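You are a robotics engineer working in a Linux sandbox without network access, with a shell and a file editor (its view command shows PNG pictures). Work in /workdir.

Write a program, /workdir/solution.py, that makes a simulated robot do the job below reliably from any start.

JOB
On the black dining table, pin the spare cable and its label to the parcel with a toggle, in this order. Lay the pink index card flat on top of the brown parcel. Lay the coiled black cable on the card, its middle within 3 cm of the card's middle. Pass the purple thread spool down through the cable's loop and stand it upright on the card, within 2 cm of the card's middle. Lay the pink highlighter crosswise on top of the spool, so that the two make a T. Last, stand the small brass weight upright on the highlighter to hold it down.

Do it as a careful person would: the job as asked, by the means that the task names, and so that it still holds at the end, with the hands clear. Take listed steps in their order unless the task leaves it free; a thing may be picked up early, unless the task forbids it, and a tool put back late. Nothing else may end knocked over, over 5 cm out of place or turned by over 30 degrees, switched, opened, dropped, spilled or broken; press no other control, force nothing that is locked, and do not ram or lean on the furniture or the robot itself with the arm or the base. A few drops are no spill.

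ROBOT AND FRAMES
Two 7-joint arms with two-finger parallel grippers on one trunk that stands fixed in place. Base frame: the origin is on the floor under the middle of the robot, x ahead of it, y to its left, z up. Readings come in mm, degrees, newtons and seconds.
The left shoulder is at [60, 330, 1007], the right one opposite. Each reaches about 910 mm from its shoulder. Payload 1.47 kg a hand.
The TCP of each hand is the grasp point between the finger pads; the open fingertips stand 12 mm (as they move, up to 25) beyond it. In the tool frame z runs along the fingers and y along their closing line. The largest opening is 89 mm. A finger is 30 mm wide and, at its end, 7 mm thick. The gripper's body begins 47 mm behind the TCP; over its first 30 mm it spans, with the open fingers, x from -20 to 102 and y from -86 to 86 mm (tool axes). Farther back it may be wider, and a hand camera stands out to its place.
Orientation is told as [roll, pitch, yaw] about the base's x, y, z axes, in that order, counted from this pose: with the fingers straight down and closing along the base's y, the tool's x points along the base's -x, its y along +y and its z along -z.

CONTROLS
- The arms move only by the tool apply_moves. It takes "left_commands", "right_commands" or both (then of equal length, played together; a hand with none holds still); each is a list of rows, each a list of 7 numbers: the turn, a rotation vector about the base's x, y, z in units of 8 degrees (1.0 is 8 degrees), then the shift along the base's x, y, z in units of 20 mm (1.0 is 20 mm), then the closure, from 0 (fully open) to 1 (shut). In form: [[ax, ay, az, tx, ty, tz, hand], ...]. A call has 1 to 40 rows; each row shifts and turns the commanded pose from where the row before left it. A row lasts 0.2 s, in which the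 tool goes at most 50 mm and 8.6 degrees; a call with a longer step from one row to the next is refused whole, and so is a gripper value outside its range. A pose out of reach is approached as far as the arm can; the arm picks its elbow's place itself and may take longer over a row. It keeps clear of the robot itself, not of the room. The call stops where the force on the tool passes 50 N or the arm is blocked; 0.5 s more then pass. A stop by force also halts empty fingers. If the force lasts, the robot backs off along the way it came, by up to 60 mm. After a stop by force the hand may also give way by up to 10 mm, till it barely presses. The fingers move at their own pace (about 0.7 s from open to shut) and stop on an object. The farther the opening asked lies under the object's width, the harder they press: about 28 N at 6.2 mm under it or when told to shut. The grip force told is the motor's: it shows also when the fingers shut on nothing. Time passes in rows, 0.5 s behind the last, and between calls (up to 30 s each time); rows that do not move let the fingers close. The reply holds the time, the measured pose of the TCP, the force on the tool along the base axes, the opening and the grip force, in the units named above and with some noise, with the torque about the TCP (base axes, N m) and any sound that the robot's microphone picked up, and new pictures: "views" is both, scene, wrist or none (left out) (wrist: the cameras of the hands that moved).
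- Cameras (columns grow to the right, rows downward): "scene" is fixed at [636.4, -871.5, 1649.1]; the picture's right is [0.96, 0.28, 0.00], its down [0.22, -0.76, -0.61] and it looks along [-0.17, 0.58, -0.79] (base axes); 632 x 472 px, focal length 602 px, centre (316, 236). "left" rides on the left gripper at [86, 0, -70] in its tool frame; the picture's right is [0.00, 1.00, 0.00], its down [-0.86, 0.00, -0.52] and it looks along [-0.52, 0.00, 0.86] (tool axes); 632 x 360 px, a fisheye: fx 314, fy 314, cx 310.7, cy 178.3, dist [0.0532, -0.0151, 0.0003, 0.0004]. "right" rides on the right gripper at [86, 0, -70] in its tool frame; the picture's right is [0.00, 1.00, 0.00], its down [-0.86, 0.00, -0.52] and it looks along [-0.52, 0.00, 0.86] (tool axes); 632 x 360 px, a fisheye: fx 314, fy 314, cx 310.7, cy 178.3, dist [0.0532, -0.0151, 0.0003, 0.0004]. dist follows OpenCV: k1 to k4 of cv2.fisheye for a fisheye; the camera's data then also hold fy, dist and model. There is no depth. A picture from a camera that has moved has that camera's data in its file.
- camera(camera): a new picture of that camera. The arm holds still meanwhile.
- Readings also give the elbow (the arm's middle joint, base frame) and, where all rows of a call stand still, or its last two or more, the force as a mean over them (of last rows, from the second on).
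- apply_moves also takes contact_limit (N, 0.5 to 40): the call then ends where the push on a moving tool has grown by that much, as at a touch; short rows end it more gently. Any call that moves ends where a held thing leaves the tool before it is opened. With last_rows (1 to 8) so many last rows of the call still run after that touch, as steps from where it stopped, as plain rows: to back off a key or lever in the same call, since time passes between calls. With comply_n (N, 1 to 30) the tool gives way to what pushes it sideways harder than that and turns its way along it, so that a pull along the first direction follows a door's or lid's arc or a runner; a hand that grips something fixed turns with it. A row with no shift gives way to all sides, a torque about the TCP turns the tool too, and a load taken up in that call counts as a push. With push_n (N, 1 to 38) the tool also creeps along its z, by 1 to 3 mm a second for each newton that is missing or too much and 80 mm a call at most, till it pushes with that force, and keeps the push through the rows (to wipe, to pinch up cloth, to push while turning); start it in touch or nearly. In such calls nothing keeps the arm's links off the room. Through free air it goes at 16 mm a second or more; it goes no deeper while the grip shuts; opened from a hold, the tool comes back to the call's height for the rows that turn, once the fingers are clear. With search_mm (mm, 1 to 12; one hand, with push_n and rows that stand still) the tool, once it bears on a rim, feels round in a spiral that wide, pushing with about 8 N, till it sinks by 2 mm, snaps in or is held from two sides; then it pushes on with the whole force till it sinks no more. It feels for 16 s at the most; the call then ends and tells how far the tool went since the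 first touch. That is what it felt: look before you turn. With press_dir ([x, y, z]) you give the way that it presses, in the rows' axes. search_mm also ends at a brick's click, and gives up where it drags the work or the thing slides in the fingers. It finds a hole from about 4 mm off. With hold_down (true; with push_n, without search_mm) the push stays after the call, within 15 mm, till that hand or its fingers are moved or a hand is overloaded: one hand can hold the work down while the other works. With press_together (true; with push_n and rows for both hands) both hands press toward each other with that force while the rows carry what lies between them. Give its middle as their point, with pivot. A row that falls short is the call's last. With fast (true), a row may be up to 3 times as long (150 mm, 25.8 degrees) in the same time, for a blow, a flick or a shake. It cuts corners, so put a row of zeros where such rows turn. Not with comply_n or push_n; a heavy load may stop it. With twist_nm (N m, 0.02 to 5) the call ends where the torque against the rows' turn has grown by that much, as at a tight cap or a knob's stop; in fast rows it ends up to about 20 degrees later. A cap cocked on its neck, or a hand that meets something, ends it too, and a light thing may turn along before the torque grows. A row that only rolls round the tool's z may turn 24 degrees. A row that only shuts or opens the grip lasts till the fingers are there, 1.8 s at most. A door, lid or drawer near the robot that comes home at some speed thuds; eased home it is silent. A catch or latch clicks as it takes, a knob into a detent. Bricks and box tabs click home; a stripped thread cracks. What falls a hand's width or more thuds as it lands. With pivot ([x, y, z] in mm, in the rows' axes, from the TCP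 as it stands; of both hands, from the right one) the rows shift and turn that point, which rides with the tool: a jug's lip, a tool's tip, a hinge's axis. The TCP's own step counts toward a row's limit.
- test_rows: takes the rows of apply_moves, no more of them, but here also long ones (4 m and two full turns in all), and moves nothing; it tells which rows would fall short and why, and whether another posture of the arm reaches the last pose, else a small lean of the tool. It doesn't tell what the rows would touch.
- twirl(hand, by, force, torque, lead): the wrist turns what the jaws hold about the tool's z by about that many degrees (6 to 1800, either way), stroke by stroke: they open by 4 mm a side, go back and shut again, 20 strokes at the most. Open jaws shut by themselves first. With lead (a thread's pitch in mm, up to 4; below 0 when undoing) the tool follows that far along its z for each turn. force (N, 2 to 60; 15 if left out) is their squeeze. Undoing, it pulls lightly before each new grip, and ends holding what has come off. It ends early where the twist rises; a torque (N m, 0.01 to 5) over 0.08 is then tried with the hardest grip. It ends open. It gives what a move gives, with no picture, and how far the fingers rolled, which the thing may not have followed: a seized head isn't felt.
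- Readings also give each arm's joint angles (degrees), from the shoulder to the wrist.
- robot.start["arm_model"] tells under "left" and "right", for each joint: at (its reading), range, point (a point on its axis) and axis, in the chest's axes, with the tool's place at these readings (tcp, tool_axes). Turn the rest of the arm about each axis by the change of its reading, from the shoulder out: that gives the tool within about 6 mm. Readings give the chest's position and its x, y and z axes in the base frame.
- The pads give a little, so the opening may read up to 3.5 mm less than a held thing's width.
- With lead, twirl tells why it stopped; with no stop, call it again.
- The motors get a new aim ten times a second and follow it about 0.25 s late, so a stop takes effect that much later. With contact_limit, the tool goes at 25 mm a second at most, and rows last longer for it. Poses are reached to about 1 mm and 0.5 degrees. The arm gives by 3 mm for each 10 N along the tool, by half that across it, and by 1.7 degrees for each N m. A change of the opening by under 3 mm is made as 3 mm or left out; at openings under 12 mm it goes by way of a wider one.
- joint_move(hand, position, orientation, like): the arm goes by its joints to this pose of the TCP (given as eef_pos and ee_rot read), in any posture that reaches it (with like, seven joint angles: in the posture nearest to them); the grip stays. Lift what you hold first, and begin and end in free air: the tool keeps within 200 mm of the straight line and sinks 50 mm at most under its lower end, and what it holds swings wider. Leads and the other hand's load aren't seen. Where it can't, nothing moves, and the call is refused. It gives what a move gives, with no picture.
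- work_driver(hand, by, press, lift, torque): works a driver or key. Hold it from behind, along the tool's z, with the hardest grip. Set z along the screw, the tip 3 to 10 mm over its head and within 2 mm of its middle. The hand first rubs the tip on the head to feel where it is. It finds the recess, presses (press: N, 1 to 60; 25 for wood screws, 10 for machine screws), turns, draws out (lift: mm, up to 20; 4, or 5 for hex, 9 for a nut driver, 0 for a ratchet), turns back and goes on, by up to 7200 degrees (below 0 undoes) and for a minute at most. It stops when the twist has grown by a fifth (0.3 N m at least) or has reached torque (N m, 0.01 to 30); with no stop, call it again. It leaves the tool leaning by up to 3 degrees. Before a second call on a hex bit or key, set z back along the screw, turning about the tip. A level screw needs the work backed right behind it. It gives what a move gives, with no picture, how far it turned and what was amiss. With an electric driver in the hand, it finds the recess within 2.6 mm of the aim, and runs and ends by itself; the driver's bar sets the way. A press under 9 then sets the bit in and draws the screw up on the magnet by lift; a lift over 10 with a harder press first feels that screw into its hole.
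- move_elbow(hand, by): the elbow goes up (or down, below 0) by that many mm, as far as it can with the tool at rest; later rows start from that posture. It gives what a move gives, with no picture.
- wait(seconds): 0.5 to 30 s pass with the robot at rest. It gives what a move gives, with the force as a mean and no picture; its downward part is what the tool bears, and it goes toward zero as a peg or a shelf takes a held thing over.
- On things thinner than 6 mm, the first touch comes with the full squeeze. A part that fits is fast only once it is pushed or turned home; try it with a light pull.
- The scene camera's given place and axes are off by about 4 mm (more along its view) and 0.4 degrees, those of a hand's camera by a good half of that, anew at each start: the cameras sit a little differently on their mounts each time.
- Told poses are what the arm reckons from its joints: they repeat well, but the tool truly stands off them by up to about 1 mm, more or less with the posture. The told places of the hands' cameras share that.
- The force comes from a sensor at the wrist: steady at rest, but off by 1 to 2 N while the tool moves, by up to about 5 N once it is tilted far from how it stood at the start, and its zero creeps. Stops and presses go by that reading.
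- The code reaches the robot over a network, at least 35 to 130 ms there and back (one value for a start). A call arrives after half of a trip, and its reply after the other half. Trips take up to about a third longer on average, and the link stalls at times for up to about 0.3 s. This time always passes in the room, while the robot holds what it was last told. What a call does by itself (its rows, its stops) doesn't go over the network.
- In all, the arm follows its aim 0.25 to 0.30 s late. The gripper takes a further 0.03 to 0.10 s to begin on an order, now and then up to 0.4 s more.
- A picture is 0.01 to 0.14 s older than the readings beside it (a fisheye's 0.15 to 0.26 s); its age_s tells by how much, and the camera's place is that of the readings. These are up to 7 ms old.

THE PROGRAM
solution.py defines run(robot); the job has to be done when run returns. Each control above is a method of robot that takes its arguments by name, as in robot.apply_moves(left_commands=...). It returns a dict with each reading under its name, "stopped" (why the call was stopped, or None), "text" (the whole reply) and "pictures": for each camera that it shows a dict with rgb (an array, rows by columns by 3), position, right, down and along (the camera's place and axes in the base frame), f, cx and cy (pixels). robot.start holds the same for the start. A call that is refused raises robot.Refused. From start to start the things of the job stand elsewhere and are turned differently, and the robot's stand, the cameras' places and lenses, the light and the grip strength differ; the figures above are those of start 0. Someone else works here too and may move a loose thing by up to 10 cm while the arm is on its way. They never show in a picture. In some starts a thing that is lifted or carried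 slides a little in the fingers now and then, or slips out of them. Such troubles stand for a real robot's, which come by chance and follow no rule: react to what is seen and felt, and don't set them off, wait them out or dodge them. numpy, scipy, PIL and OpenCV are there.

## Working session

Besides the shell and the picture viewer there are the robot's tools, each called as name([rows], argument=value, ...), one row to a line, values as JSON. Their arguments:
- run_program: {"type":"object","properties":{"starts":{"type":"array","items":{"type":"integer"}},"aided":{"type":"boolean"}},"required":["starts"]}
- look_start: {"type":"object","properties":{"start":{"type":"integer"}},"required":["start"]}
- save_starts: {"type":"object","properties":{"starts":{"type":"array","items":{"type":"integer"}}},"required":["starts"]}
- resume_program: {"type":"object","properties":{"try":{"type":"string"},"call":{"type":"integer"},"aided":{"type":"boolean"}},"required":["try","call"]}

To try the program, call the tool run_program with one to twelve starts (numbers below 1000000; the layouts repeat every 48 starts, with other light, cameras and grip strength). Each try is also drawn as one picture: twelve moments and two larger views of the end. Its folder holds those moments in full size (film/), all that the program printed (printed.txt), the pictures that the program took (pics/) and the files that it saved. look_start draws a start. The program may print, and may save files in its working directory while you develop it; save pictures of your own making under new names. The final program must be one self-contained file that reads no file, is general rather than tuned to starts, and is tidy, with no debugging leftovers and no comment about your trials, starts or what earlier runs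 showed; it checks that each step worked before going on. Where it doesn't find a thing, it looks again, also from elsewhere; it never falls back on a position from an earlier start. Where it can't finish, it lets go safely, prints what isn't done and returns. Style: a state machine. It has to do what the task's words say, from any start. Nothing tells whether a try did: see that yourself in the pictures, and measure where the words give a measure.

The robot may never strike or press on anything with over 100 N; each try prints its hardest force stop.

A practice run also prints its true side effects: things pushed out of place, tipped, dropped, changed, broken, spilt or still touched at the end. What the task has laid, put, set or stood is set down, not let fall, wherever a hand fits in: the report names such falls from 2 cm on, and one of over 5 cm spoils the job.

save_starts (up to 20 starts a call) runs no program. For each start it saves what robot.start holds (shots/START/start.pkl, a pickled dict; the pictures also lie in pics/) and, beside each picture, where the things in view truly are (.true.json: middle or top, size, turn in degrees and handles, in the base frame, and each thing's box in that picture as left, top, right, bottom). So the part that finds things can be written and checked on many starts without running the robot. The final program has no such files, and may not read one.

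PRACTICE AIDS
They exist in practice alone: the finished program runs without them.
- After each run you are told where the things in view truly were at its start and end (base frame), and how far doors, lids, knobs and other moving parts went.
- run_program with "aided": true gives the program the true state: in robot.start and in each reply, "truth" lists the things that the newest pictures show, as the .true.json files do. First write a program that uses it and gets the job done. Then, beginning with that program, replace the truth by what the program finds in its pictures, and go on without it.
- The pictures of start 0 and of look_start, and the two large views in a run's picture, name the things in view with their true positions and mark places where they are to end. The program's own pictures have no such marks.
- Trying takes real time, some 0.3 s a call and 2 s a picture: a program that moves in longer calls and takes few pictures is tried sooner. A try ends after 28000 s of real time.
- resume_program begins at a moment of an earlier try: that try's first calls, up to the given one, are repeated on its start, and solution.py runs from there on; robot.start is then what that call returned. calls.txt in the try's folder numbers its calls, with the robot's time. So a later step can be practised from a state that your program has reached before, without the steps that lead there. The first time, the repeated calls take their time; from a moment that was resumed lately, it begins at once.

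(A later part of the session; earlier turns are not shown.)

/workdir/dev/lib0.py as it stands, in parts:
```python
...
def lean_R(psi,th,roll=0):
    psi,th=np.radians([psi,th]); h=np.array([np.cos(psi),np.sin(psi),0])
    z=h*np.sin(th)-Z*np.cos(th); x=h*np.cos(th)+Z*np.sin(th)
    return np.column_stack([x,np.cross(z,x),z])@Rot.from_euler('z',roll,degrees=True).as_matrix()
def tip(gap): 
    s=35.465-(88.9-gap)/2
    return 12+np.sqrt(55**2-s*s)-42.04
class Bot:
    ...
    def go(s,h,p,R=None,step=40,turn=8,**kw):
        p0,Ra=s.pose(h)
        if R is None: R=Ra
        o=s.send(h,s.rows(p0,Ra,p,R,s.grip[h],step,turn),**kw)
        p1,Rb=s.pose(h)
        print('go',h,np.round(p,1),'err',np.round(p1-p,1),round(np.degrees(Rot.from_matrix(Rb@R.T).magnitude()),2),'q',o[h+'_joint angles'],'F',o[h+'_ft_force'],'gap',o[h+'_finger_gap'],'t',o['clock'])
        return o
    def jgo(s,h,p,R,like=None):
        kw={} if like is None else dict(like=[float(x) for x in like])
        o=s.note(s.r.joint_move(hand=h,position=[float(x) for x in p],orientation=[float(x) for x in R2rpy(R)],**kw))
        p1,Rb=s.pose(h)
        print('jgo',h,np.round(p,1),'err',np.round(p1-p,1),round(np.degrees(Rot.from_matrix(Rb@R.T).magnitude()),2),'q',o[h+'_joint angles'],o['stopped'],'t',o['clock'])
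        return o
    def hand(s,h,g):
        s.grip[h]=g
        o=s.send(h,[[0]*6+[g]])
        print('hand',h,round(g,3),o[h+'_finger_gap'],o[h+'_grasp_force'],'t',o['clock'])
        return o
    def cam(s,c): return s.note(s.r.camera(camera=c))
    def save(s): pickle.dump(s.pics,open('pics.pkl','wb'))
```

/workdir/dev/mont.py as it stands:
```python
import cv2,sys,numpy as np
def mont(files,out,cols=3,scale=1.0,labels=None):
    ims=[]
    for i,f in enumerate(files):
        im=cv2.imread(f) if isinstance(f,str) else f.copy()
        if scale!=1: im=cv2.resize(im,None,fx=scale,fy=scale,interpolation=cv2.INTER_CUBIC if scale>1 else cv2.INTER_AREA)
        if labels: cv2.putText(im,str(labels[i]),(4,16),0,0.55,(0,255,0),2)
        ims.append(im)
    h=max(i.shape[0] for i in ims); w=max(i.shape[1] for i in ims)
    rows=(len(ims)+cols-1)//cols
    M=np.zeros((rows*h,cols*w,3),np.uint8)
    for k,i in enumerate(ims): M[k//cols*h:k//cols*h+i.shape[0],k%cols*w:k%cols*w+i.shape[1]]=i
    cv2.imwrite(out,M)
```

```bash
cd /workdir; ls runs runs/*3 runs/*3/pics | head -80; head -c 5000 runs/*3/printed.txt
```

```text
runs:
004_start3

runs/004_start3:
calls.txt
film
film.png
pics
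pics.pkl
printed.txt
solution.py

runs/004_start3/pics:
000_left.json
000_left.png
000_right.json
000_right.png
000_scene.json
000_scene.png
004_right.json
004_right.png
005_left.json
005_left.png
014_left.json
014_left.png
018_left.json
018_left.png
020_left.json
020_left.png
022_left.json
022_left.png
026_left.json
026_left.png
028_left.json
028_left.png
032_right.json
032_right.png
034_right.json
034_right.png
037_right.json
037_right.png
039_right.json
039_right.png
041_right.json
041_right.png
/workdir/runs/004_start3 ['.link', 'solution.py', 'printed.txt', 'pics'] True
['stopped', 'text', 'clock', 'left_eef_pos', 'left_ee_rot', 'left_ft_force', 'left_wrist_torque', 'left_finger_gap', 'left_grasp_force', 'left_joint angles', 'left_elbow', 'right_eef_pos', 'right_ee_rot', 'right_ft_force', 'right_wrist_torque', 'right_finger_gap', 'right_grasp_force', 'right_joint angles', 'right_elbow', 'chest position', 'chest axes', 'truth', 'pictures', 'arm_model']
[{'name': 'index card', 'centre': [658.0, -193.0, 741.0], 'size': [127.0, 76.0, 2.0], 'yaw': 97.0, 'tilt': 0, 'foot_top_z': [740.0, 742.0]}, {'name': 'small parcel', 'centre': [790.0, 125.0, 757.0], 'size': [120.0, 80.0, 35.0], 'yaw': 119.0, 'tilt': 0, 'foot_top_z': [740.0, 775.0]}, {'name': 'coiled cable', 'centre': [636.0, 82.0, 747.0], 'size': [112.0, 69.0, 14.0], 'yaw': -90.0, 'tilt': 0, 'foot_top_z': [740.0, 754.0]}, {'name': 'thread spool', 'centre': [787.0, -216.0, 760.0], 'size': [30.0, 29.0, 40.0], 'yaw': -99.0, 'tilt': 0, 'foot_top_z': [740.0, 780.0]}, {'name': 'highlighter', 'centre': [506.0, 54.0, 748.0], 'size': [122.0, 17.0, 17.0], 'yaw': -122.0, 'tilt': 0, 'foot_top_z': [740.0, 757.0]}, {'name': 'brass weight', 'centre': [700.0, -363.0, 753.0], 'size': [19.0, 19.0, 27.0], 'yaw': -126.0, 'tilt': 0, 'foot_top_z':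 [740.0, 767.0]}]
jgo right [ 500 -300 1050] err [-0.1 -0.5 -0.4] 0.2 q [24.6, -30.4, -18.1, 142.1, -20.3, 37.4, 19.2] None t 3.9
clock: 3.9
left_eef_pos: [432.4, 166.4, 1024.7]
left_ee_rot: [-0.1, 0.0, 0.3]
left_ft_force: [-0.1, 0.0, -0.2]
left_wrist_torque: [0.01, -0.01, -0.01]
left_finger_gap: 88.8
left_grasp_force: 0.1
left_joint angles: [39.6, -14.4, -14.3, 121.9, -3.6, 71.9, -152.9]
left_elbow: [49.9, 355.1, 1303.1]
right_eef_pos: [499.9, -300.5, 1049.6]
right_ee_rot: [-0.1, 31.1, -179.9]
right_ft_force: [-0.1, 0.0, -0.1]
right_wrist_torque: [0.0, -0.01, 0.0]
right_finger_gap: 88.8
right_grasp_force: 0.1
right_joint angles: [24.6, -30.4, -18.1, 142.1, -20.3, 37.4, 19.2]
right_elbow: [-29.2, -389.0, 1285.0]
chest position: [-0.0, 0.1, 1006.9]
chest axes: [[1.0, 0.0, 0.0], [0.0, 1.0, 0.0], [0.0, 0.0, 1.0]]
jgo left [ 500  250 1050] err [-0.1  0.3  0.1] 0.33 q [25.5, -27.9, -11.9, 140.7, -20.5, 37.6, 26.2] None t 8.2
dict_keys(['stopped', 'text', 'taken', 'truth', 'pictures']) taken
hand left 0.1 80.0 0.1 t 9.4
hand left 0.3 61.9 0.1 t 10.4
hand left 0.5 44.7 0.1 t 11.4
hand left 0.7 26.9 0.1 t 12.5
hand left 0.85 12.8 0.1 t 13.5
hand left 0.92 7.6 0.0 t 14.5
hand left 1 0.0 17.3 t 15.5
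hand left 0 88.8 0.0 t 17.2
go left [506.  54. 808.] err [0.9 0.2 1.1] 0.28 q [30.7, 17.0, -2.1, 141.2, -14.7, -9.4, 12.2] F [0.3, -0.3, 1.4] gap 88.8 t 19.5
go left [506.  54. 808.] err [-1.1  0.4 -0.9] 0.37 q [101.0, 56.5, -67.8, 111.3, 26.7, 50.5, 82.4] F [-0.6, -0.6, -0.1] gap 88.8 t 22.6
go left [506.  54. 773.] err [ 0.1 -0.4 -0.6] 0.2 q [98.4, 59.4, -63.7, 110.4, 28.6, 47.8, 83.6] F [-0.7, -0.8, -0.2] gap 88.8 t 23.5
go left [636.  82. 867.] err [ 0.2 -0.5  1.4] 0.2 q [69.0, 31.9, -44.8, 115.5, 21.0, 14.6, 14.9] F [-0.1, -1.0, 1.2] gap 88.8 t 26.0
go left [636.  92. 797.] err [-0.2  0.5 -0.9] 0.1 q [59.2, 38.1, -33.4, 116.5, 25.7, 4.8, 11.3] F [-0.3, -1.0, 1.4] gap 88.8 t 27.0
go left [790. 125. 877.] err [-0.6 -0.3  0. ] 0.48 q [29.0, 45.4, -17.2, 80.3, 21.5, 26.0, -12.0] F [0.0, -1.2, 1.5] gap 88.8 t 28.7
go left [ 500  250 1050] err [ 0.4 -0.7 -0.2] 0.35 q [45.7, -31.2, -29.1, 139.5, -35.4, 42.2, 37.6] F [-0.3, -1.2, 1.3] gap 88.8 t 32.0
go right [ 700. -363.  853.] err [-0.2  0.6 -0.3] 0.28 q [13.9, 27.5, -15.2, 113.8, 33.4, 10.1, -29.0] F [-0.1, -0.2, -0.1] gap 88.8 t 34.4
go right [ 700. -363.  788.] err [-0.2 -0.4  0.6] 0.3 q [4.6, 35.2, -3.7, 112.5, 39.0, 1.7, -36.3] F [-0.2, 0.0, 0.1] gap 88.8 t 35.6
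go right [ 787. -216.  860.] err [-0.1  0.8  0.3] 0.33 q [32.5, 45.4, -28.1, 87.2, 28.3, 22.9, -6.3] F [-0.5, 0.0, 0.0] gap 88.8 t 37.4
go right [ 787. -216.  805.] err [0.5 0.  0. ] 0.41 q [29.6, 50.5, -23.4, 87.2, 30.6, 16.2, -8.4] F [-0.2, 0.3, 0.3] gap 88.8 t 38.5
go right [ 658. -193.  861.] err [-0.6 -0.5 -0.2] 0.28 q [49.9, 26.2, -34.8, 120.6, 25.4, 8.7, -2.5] F [-0.4, -0.1, -0.2] gap 88.8 t 40.0
{'stopped': None, 'text': 'right hand would fall short: row 1 (row 1: the arm is stretched; short by 171.0 mm and 0.0 degrees; no clear posture reaches the last pose from here)', 'right hand would fall short': 'row 1 (row 1: the arm is stretched; short by 171.0 mm and 0.0 degrees; no clear posture reaches the last pose from here)', 'truth': [{'name': 'index card', 'centre': [658.0, -193.0, 741.0], 'size': [127.0, 76.0, 2.0], 'yaw': 97.0, 'tilt': 0, 'foot_top_z': [740.0, 742.0]}, {'name': 'small parcel', 'centre': [790.0, 125.0, 757.0], 'size': [120.0, 80.0, 35.0], 'yaw': 119.0, 'tilt': 0, 'foot_top_z': [740.0, 775.0]}, {'name': 'coiled cable', 'centre': [636.0, 82.0, 747.0], 'size': [112.0, 69.0, 14.0], 'yaw': -90.0, 'tilt': 0, 'foot_top_z': [740.0, 754.0]}, {'name': 'thread spool', 'centre': [787.0, -216.0, 760.0], 'size': [30.0, 2
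```

```bash
cd /workdir; python3 -c "
import sys,glob; sys.path.insert(0,'dev')
from mont import *
f=sorted(glob.glob('runs/004_start3/pics/0[0-9][1-9]_*.png')+glob.glob('runs/004_start3/pics/0[1-9]0_*.png'))
mont(f,'view/a.png',3,1,[x[-13:] for x in f])
"
```

```text
(no output)
```

View /workdir/view/a.png

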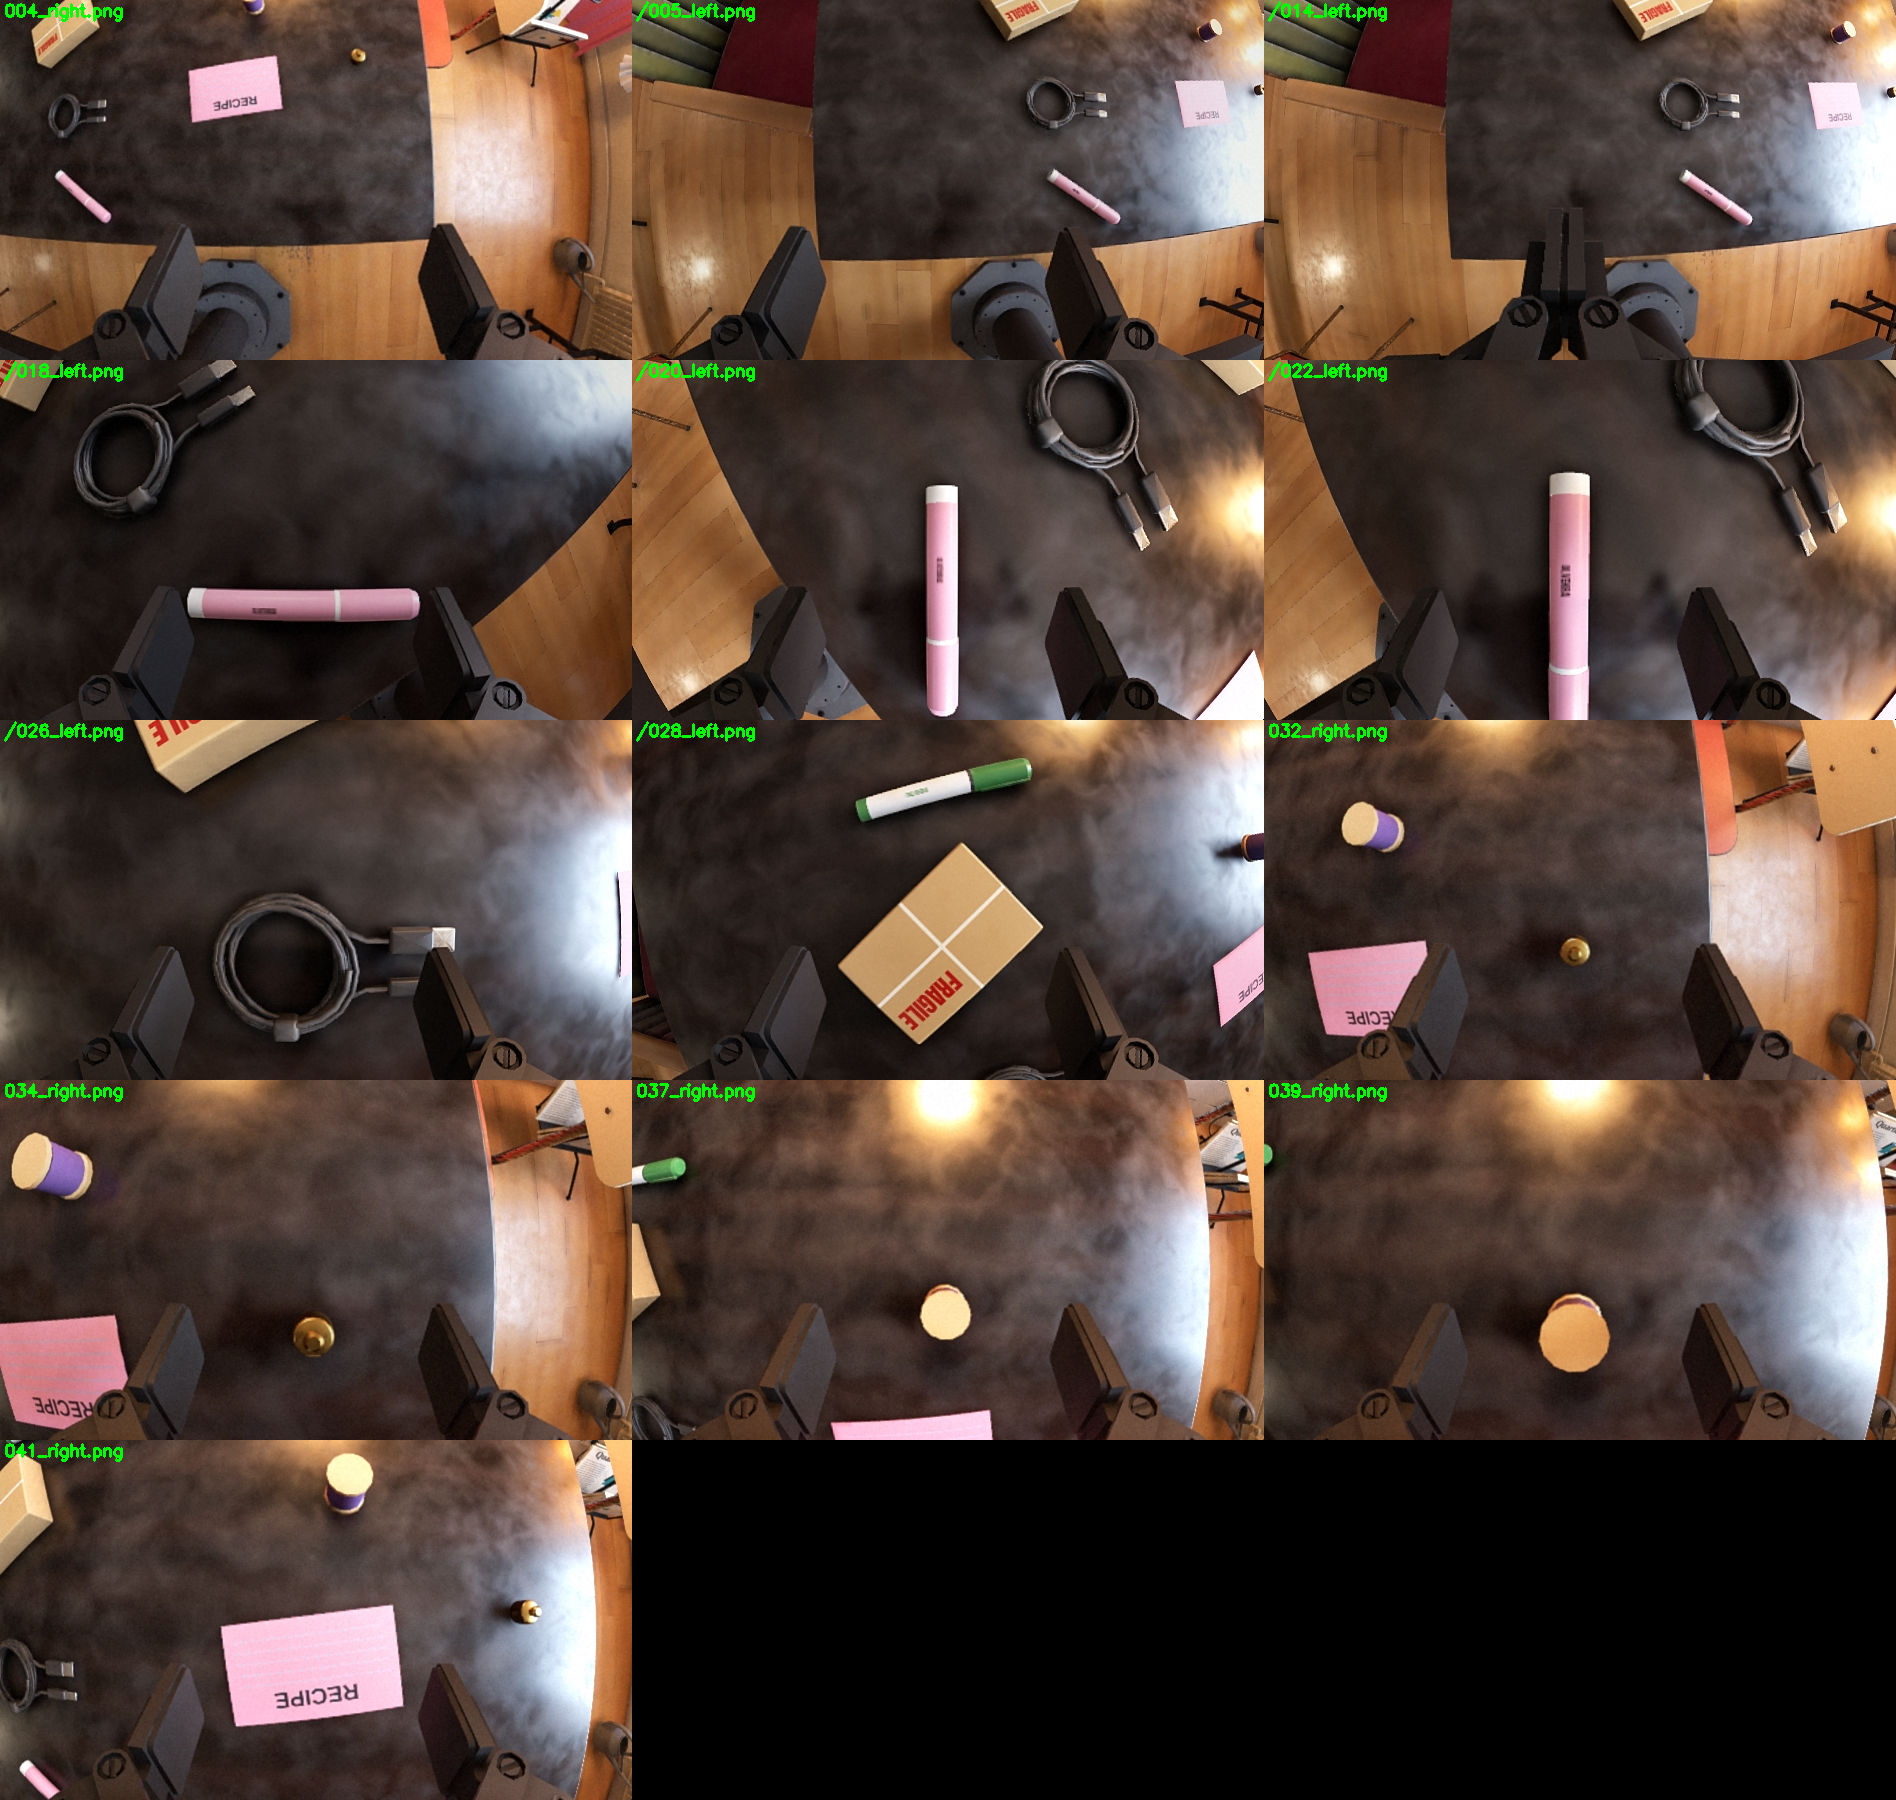

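```bash
cd /workdir; cat >> dev/lib0.py <<'E'
def tcp_for(c,floor,R,gap,clear=1.5):
    """TCP such that the pads' lowest corner is `clear` over floor and the chord of the pad at height c[2] is centred on c"""
    x,z=R[:,0],R[:,2]; t=tip(gap)
    s,co=x[2],-z[2]
    corner=z*t-x*15*np.sign(s if abs(s)>1e-6 else 1)
    h=np.array([x[0],x[1],0]); h/=np.linalg.norm(h)
    d=c[2]-floor-clear
    front=min(d*co/max(s,1e-6),30*co+(d-30*s)*(-s/co)) if s>1e-6 else 30
    back=-d*s/co
    mid=(front+back)/2
    cw=np.array([c[0],c[1],floor+clear])-h*mid
    return cw-corner
def show(b,*names):
    for n in names:
        t=b.truth[n]; print('   T',n,t['centre'],t['yaw'],t['tilt'],t['foot_top_z'],t['size'])
E
cat > dev/e2.py <<'E'
def run(robot):
    b=Bot(robot)
    T={k:np.array(v['centre']) for k,v in b.truth.items()}
    b.jgo('right',[500,-200,950],lean_R(30,20),like=[0,0,0,110,0,60,0])
    b.jgo('left',[500,350,1050],lean_R(0,31),like=[0,0,0,110,0,60,0])
    h='right'
    R=lean_R(58,22); p=tcp_for(T['highlighter'],740,R,17)
    b.hand(h,.5)
    b.go(h,p+[0,0,40],R); b.go(h,p,R,step=10); b.cam(h); b.hand(h,1-12/89); b.cam(h); show(b,'highlighter')
    b.go(h,p+[0,0,80],R,step=15); b.cam(h); show(b,'highlighter')
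    R=lean_R(9,22); c=T['thread spool']+[0,0,28]; p=tcp_for(c,780,R,17)
    b.go(h,p+[0,0,30],R);b.go(h,p+[0,0,5],R,step=10); b.cam(h); show(b,'highlighter','thread spool')
    o=b.go(h,p+[0,0,-3],R,step=1,contact_limit=1.5); print(o['text'][:300]); b.cam(h); show(b,'highlighter','thread spool')
    b.hand(h,1-24/89); b.cam(h); show(b,'highlighter','thread spool')
    b.go(h,p+[0,0,60],R,step=10); b.cam(h); show(b,'highlighter','thread spool')
    b.hand(h,.5)
    Rw=lean_R(0,22); pw=tcp_for(T['brass weight']-[0,0,2],740,Rw,19,3)
    b.go(h,pw+[0,0,100],Rw); b.go(h,pw,Rw,step=10); b.cam(h); b.hand(h,1-14/89); b.cam(h);show(b,'brass weight')
    b.go(h,pw+[0,0,100],Rw,step=15); b.cam(h);show(b,'brass weight')
    p=tcp_for(np.array([c[0],c[1],797+11]),797,R,19,3)
    b.go(h,p+[0,0,30],R);b.go(h,p+[0,0,5],R,step=10); b.cam(h); show(b,'highlighter','brass weight')
    o=b.go(h,p+[0,0,-3],R,step=1,contact_limit=1.5); print(o['text'][:300]); b.cam(h); show(b,'highlighter','brass weight')
    b.hand(h,1-27/89); b.cam(h); show(b,'highlighter','brass weight')
    b.go(h,p+[0,0,60],R,step=10); b.cam(h); show(b,'highlighter','brass weight')
    robot.wait(seconds=20)
    b.cam(h); show(b,'highlighter','brass weight')
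    b.cam('scene')
    b.save()
E
cat dev/lib0.py dev/e2.py > solution.py
```

```text
(no output)
```

run_program(starts=[3], aided=true)

```text
start 3: the program ran to its end; ended at 67 s after 39 calls; force stops 0; side effects: none; picture: runs/005_start3/film.png
truly, at the start (base frame, mm): index card middle [658.0, -193.0, 741.0], turned 97.0 degrees; small parcel middle [790.0, 125.0, 757.0], turned 119.0 degrees; coiled cable middle [636.0, 82.0, 747.0], turned -90.0 degrees; thread spool middle [787.0, -216.0, 760.0], turned -99.0 degrees; highlighter middle [506.0, 54.0, 748.0], turned -122.0 degrees; brass weight middle [700.0, -363.0, 753.0], turned -126.0 degrees
truly, at the end (base frame, mm): index card middle [658.0, -193.0, 741.0], turned 97.0 degrees; small parcel middle [790.0, 125.0, 757.0], turned 119.0 degrees; coiled cable middle [636.0, 82.0, 747.0], turned -90.0 degrees; thread spool middle [787.0, -216.0, 760.0], turned -99.0 degrees; highlighter middle [788.0, -216.0, 788.0], turned -171.0 degrees; brass weight middle [788.0, -215.0, 809.0], turned -117.0 degrees; reading lamp switch middle [1096.0, -284.0, 782.0], slid to -0.0 (shut 0.0, open 4.0); marker pen middle [901.0, 90.0, 749.0], turned -90.0 degrees; reading lamp head middle [1102.0, -219.0, 1065.0], turned to 0.0 degrees (shut -50.0, open 0.0); orange reading lamp middle [1150.0, -280.0, 957.0], turned -142.0 degrees
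truly, parts that move: reading lamp head turns from -50 (shut) to 0 (open) degrees: 0 at the start, 0 to 0 on the way, 0 at the end; reading lamp switch slides from 0 (shut) to 4 (open) mm: -0 at the start, -0 to -0 on the way, -0 at the end
go right [ 696.3 -363.   871.8] err [ 0.6  0.9 -0.1] 0.28 q [-6.3, 25.1, 3.4, 108.2, 0.2, 24.5, -3.6] F [0.1, 0.2, -0.2] gap 44.7 t 30.0
go right [ 696.3 -363.   771.8] err [-0.9 -1.5 -0.2] 0.32 q [-5.5, 36.5, 2.4, 109.2, -0.4, 12.4, -3.3] F [0.2, 0.1, -0.1] gap 44.7 t 33.4
hand right 0.843 19.1 21.9 t 35.1
   T brass weight [700.0, -364.0, 753.0] -126.0 0 [740.0, 767.0] [19.0, 19.0, 27.0]
go right [ 696.3 -363.   871.8] err [-0.4  1.   0.6] 0.2 q [-5.9, 25.0, 3.0, 108.2, 0.2, 24.9, -3.7] F [-0.2, 0.2, -0.7] gap 19.1 t 37.2
   T brass weight [701.0, -362.0, 854.0] -126.0 0 [841.0, 868.0] [19.0, 19.0, 27.0]
go right [ 783.3 -216.6  858.8] err [ 1.2 -1.5  0.4] 0.51 q [6.2, 44.1, 3.5, 78.8, -4.4, 35.6, 2.7] F [0.1, -0.4, -0.1] gap 19.1 t 38.9
go right [ 783.3 -216.6  833.8] err [-0.9  1.  -1. ] 0.43 q [5.9, 45.8, 4.0, 80.6, -4.2, 31.6, 2.0] F [0.0, 0.0, -0.5] gap 19.1 t 40.3
   T highlighter [787.0, -216.0, 788.0] -171.0 0 [779.0, 797.0] [122.0, 17.0, 17.0]
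   T brass weight [787.0, -214.0, 815.0] -117.0 0 [801.0, 828.0] [19.0, 19.0, 27.0]
  stopped stopped in row 8 (right hand): the force on the tool changed by as much as was asked; the commanded pose now lies on the row's line, as far along as the tool got
go right [ 783.3 -216.6  825.8] err [-0.   0.5  1.7] 0.35 q [6.1, 46.5, 3.7, 80.4, -4.3, 31.1, 2.6] F [0.0, 0.0, 0.4] gap 19.1 t 43.1
clock: 43.1
left_eef_pos: [499.7, 350.3, 1050.1]
left_ee_rot: [-0.2, 31.2, 179.7]
left_ft_force: [-0.4, -0.9, 1.2]
left_wrist_torque: [0.1, 0.01, 0.07]
left_finger_gap: 88.8
left_grasp_force: 0.1
left_joint angles: [-23.8, -30.8, 18.7, 142.2, 20.0, 37.3, -18.0]
left_elbow: [-31.0, 271.0, 1283.9]
rig
   T highlighter [788.0, -216.0, 788.0] -171.0 0 [779.0, 797.0] [122.0, 17.0, 17.0]
   T brass weight [788.0, -215.0, 809.0] -117.0 0 [796.0, 823.0] [19.0, 19.0, 27.0]
hand right 0.697 27.3 0.0 t 44.3
   T highlighter [788.0, -216.0, 788.0] -171.0 0 [779.0, 797.0] [122.0, 17.0, 17.0]
   T brass weight [788.0, -215.0, 809.0] -117.0 0 [796.0, 823.0] [19.0, 19.0, 27.0]
go right [ 783.3 -216.6  888.8] err [-0.2 -0.7  0.9] 0.19 q [6.1, 41.5, 3.8, 78.1, -4.1, 38.6, 2.4] F [-0.1, 0.0, 0.0] gap 27.3 t 46.4
   T highlighter [788.0, -216.0, 788.0] -171.0 0 [779.0, 797.0] [122.0, 17.0, 17.0]
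   T brass weight [788.0, -215.0, 809.0] -117.0 0 [796.0, 823.0] [19.0, 19.0, 27.0]
   T highlighter [788.0, -216.0, 788.0] -171.0 0 [779.0, 797.0] [122.0, 17.0, 17.0]
   T brass weight [788.0, -215.0, 809.0] -117.0 0 [796.0, 823.0] [19.0, 19.0, 27.0]
```

```bash
cd /workdir; grep -v '^left\|^rig\|^clock' runs/005_start3/printed.txt | head -30 | cut -c1-200; python3 -c "
import sys,glob; sys.path.insert(0,'dev')
from mont import *
f=sorted(glob.glob('runs/005_start3/pics/*_right.png'))[1:]
ims=[cv2.imread(x)[60:360,160:460] for x in f]
mont(ims,'view/a.png',6,1,[x[-13:] for x in f])
"
```

```text
jgo right [ 500 -200  950] err [-0.3 -0.4 -0.4] 0.19 q [-7.4, -13.7, 22.0, 139.9, 18.2, 34.7, -28.3] None t 3.0
jgo left [ 500  350 1050] err [-0.3  0.6  0.2] 0.26 q [-23.9, -30.8, 18.8, 142.2, 20.1, 37.3, -18.0] None t 6.4
hand right 0.5 44.7 0.0 t 7.6
go right [504.8  52.2 810.3] err [ 0.2  0.3 -0.4] 0.34 q [15.6, 27.0, 23.6, 120.5, -9.5, 14.2, -14.2] F [0.5, 0.0, 0.2] gap 44.7 t 9.8
go right [504.8  52.2 770.3] err [ 0.2 -0.5  0. ] 0.28 q [17.7, 32.3, 20.8, 120.3, -11.2, 9.2, -13.7] F [0.0, -0.1, 0.1] gap 44.7 t 11.3
hand right 0.865 15.5 21.6 t 13.2
   T highlighter [506.0, 54.0, 749.0] -122.0 0 [740.0, 757.0] [122.0, 17.0, 17.0]
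go right [504.8  52.2 850.3] err [-0.4  0.3 -0.1] 0.3 q [11.8, 22.2, 28.0, 120.1, -6.0, 19.7, -16.5] F [0.2, -0.1, -0.3] gap 15.5 t 15.1
   T highlighter [506.0, 54.0, 828.0] -122.0 0 [820.0, 837.0] [122.0, 17.0, 17.0]
go right [ 784.9 -216.3  840.3] err [-0.7 -0.2 -0.1] 0.35 q [6.0, 45.4, 3.9, 80.1, -4.9, 32.3, 2.7] F [-0.1, -0.2, -0.2] gap 15.5 t 18.6
go right [ 784.9 -216.3  815.3] err [ 0.4  0.7 -0.2] 0.22 q [5.9, 48.2, 4.1, 79.4, -4.8, 30.6, 2.6] F [0.2, 0.3, -0.2] gap 15.5 t 19.8
   T highlighter [787.0, -215.0, 793.0] -171.0 0 [785.0, 802.0] [122.0, 17.0, 17.0]
   T thread spool [787.0, -216.0, 760.0] -99.0 0 [740.0, 780.0] [30.0, 29.0, 40.0]
  stopped stopped in row 8 (right hand): the force on the tool changed by as much as was asked; the commanded pose now lies on the row's line, as far along as the tool got
go right [ 784.9 -216.3  807.3] err [-0.1 -0.1  2.8] 0.27 q [6.1, 48.4, 3.7, 80.1, -5.1, 29.4, 2.9] F [0.0, -0.1, 0.5] gap 15.5 t 22.3
   T highlighter [787.0, -216.0, 788.0] -171.0 1 [779.0, 797.0] [122.0, 17.0, 17.0]
   T thread spool [787.0, -216.0, 760.0] -99.0 0 [740.0, 780.0] [30.0, 29.0, 40.0]
hand right 0.73 23.9 0.0 t 23.6
   T highlighter [787.0, -216.0, 788.0] -171.0 0 [779.0, 797.0] [122.0, 17.0, 17.0]
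   T thread spool [787.0, -216.0, 760.0] -99.0 0 [740.0, 780.0] [30.0, 29.0, 40.0]
go right [ 784.9 -216.3  870.3] err [ 0.5 -0.6  0. ] 0.35 q [5.9, 43.5, 4.2, 77.8, -4.6, 37.1, 2.4] F [0.2, -0.2, 0.0] gap 23.9 t 26.5
   T highlighter [787.0, -216.0, 788.0] -171.0 0 [779.0, 797.0] [122.0, 17.0, 17.0]
   T thread spool [787.0, -216.0, 760.0] -99.0 0 [740.0, 780.0] [30.0, 29.0, 40.0]
hand right 0.5 44.7 0.0 t 27.6
go right [ 696.3 -363.   871.8] err [ 0.6  0.9 -0.1] 0.28 q [-6.3, 25.1, 3.4, 108.2, 0.2, 24.5, -3.6] F [0.1, 0.2, -0.2] gap 44.7 t 30.0
go right [ 696.3 -363.   771.8] err [-0.9 -1.5 -0.2] 0.32 q [-5.5, 36.5, 2.4, 109.2, -0.4, 12.4, -3.3] F [0.2, 0.1, -0.1] gap 44.7 t 33.4
hand right 0.843 19.1 21.9 t 35.1
   T brass weight [700.0, -364.0, 753.0] -126.0 0 [740.0, 767.0] [19.0, 19.0, 27.0]
go right [ 696.3 -363.   871.8] err [-0.4  1.   0.6] 0.2 q [-5.9, 25.0, 3.0, 108.2, 0.2, 24.9, -3.7] F [-0.2, 0.2, -0.7] gap 19.1 t 37.2
   T brass weight [701.0, -362.0, 854.0] -126.0 0 [841.0, 868.0] [19.0, 19.0, 27.0]
```

View /workdir/view/a.png

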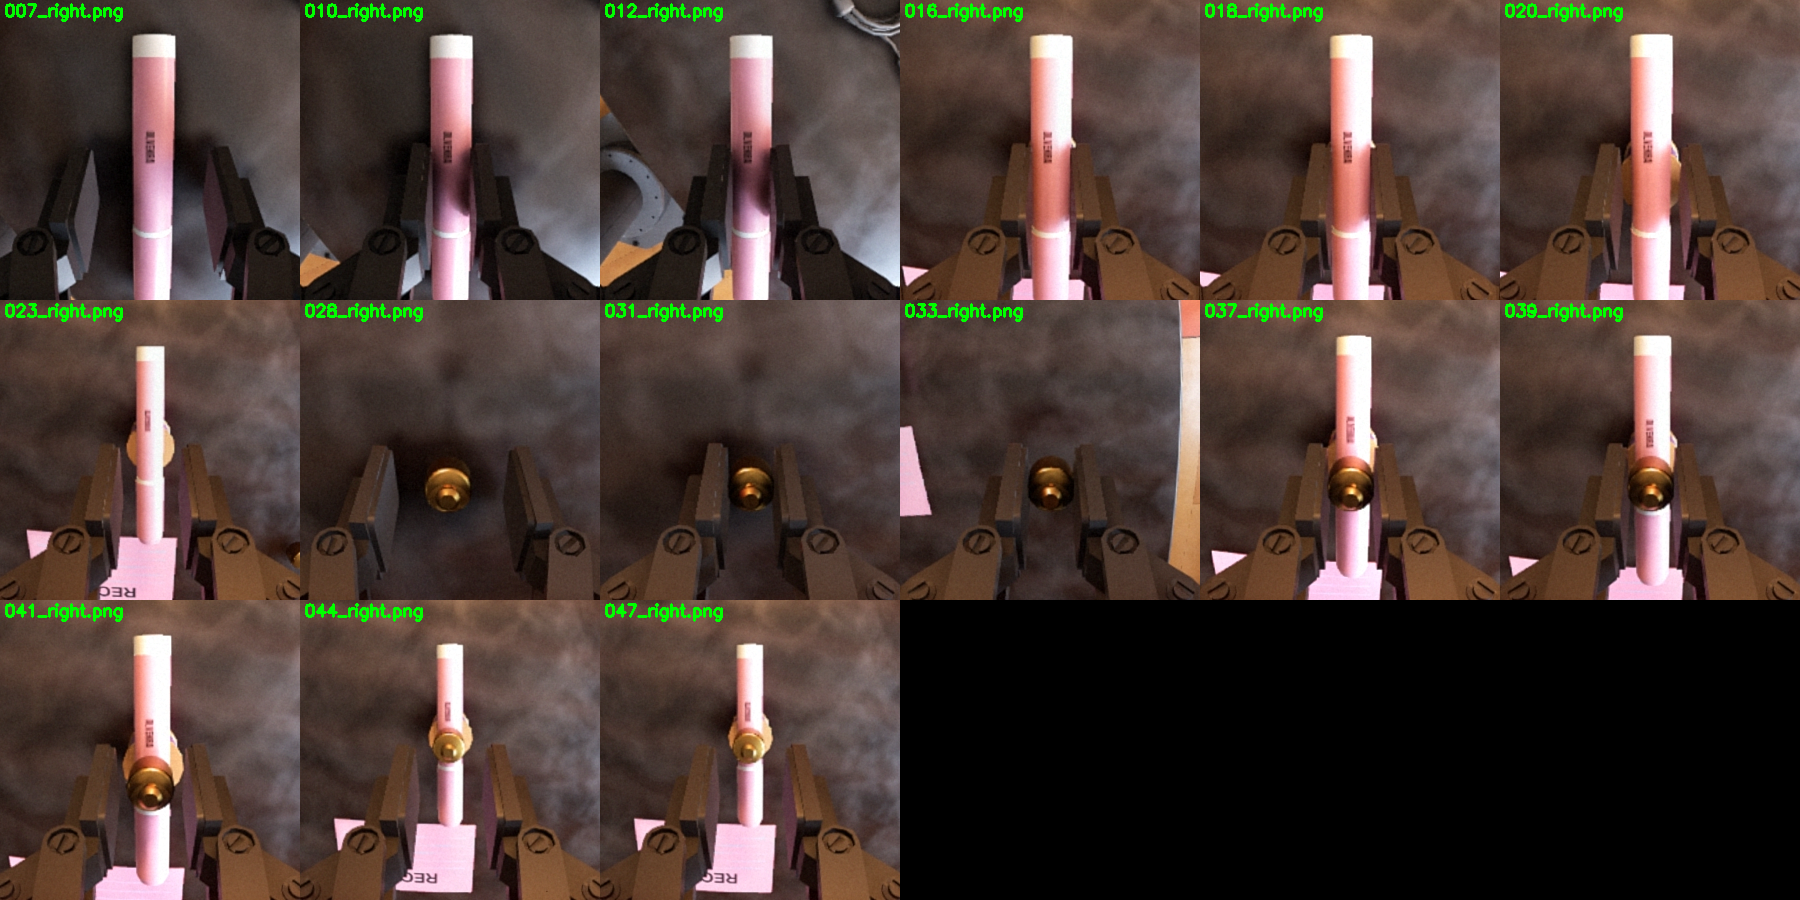

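```bash
cd /workdir; cat >> dev/lib0.py <<'E'
def project(c,P):
    P=np.asarray(P,float); d=P-c['position']
    x,y,z=d@c['right'],d@c['down'],d@c['along']
    if c.get('model')=='fisheye':
        r=np.hypot(x,y)+1e-9; t=np.arctan2(r,z); k=c['dist']; t2=t*t
        s=t*(1+t2*(k[0]+t2*(k[1]+t2*(k[2]+t2*k[3]))))/r
        return np.stack([c['cx']+c['f']*x*s,c['cy']+c['fy']*y*s],-1)
    z=np.maximum(z,1e-3)
    return np.stack([c['cx']+c['f']*x/z,c['cy']+c['f']*y/z],-1)
def topview(c,z,x0,x1,y0,y1,res=2):
    X,Y=np.meshgrid(np.arange(x1,x0,-res),np.arange(y1,y0,-res),indexing='ij')
    uv=project(c,np.stack([X,Y,np.full(X.shape,z)],-1)).astype(np.float32)
    return cv2.remap(c['rgb'],uv[...,0],uv[...,1],cv2.INTER_LINEAR)
E
python3 - <<'E'
import sys; sys.path.insert(0,'dev')
from lib0 import *; from mont import *
ims=[]
for i in [3,15,13,10,24,4,2,0]:
    s=pickle.load(open(f'shots/{i}/start.pkl','rb'))
    c=s['pictures']['scene'] if 'pictures' in s else s['scene']
    im=topview(c,740,-100,1300,-700,700,3)[...,::-1].copy()
    for x in range(0,1300,100): cv2.line(im,(0,(1300-x)//3),(470,(1300-x)//3),(0,255,0) if x%500==0 else (90,90,90),1)
    for y in range(-700,700,100): cv2.line(im,((700-y)//3,0),((700-y)//3,470),(0,255,0) if y%500==0 else (90,90,90),1)
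    ims.append(im)
mont(ims,'view/a.png',4,1,[3,15,13,10,24,4,2,0])
E
```

```text
(no output)
```

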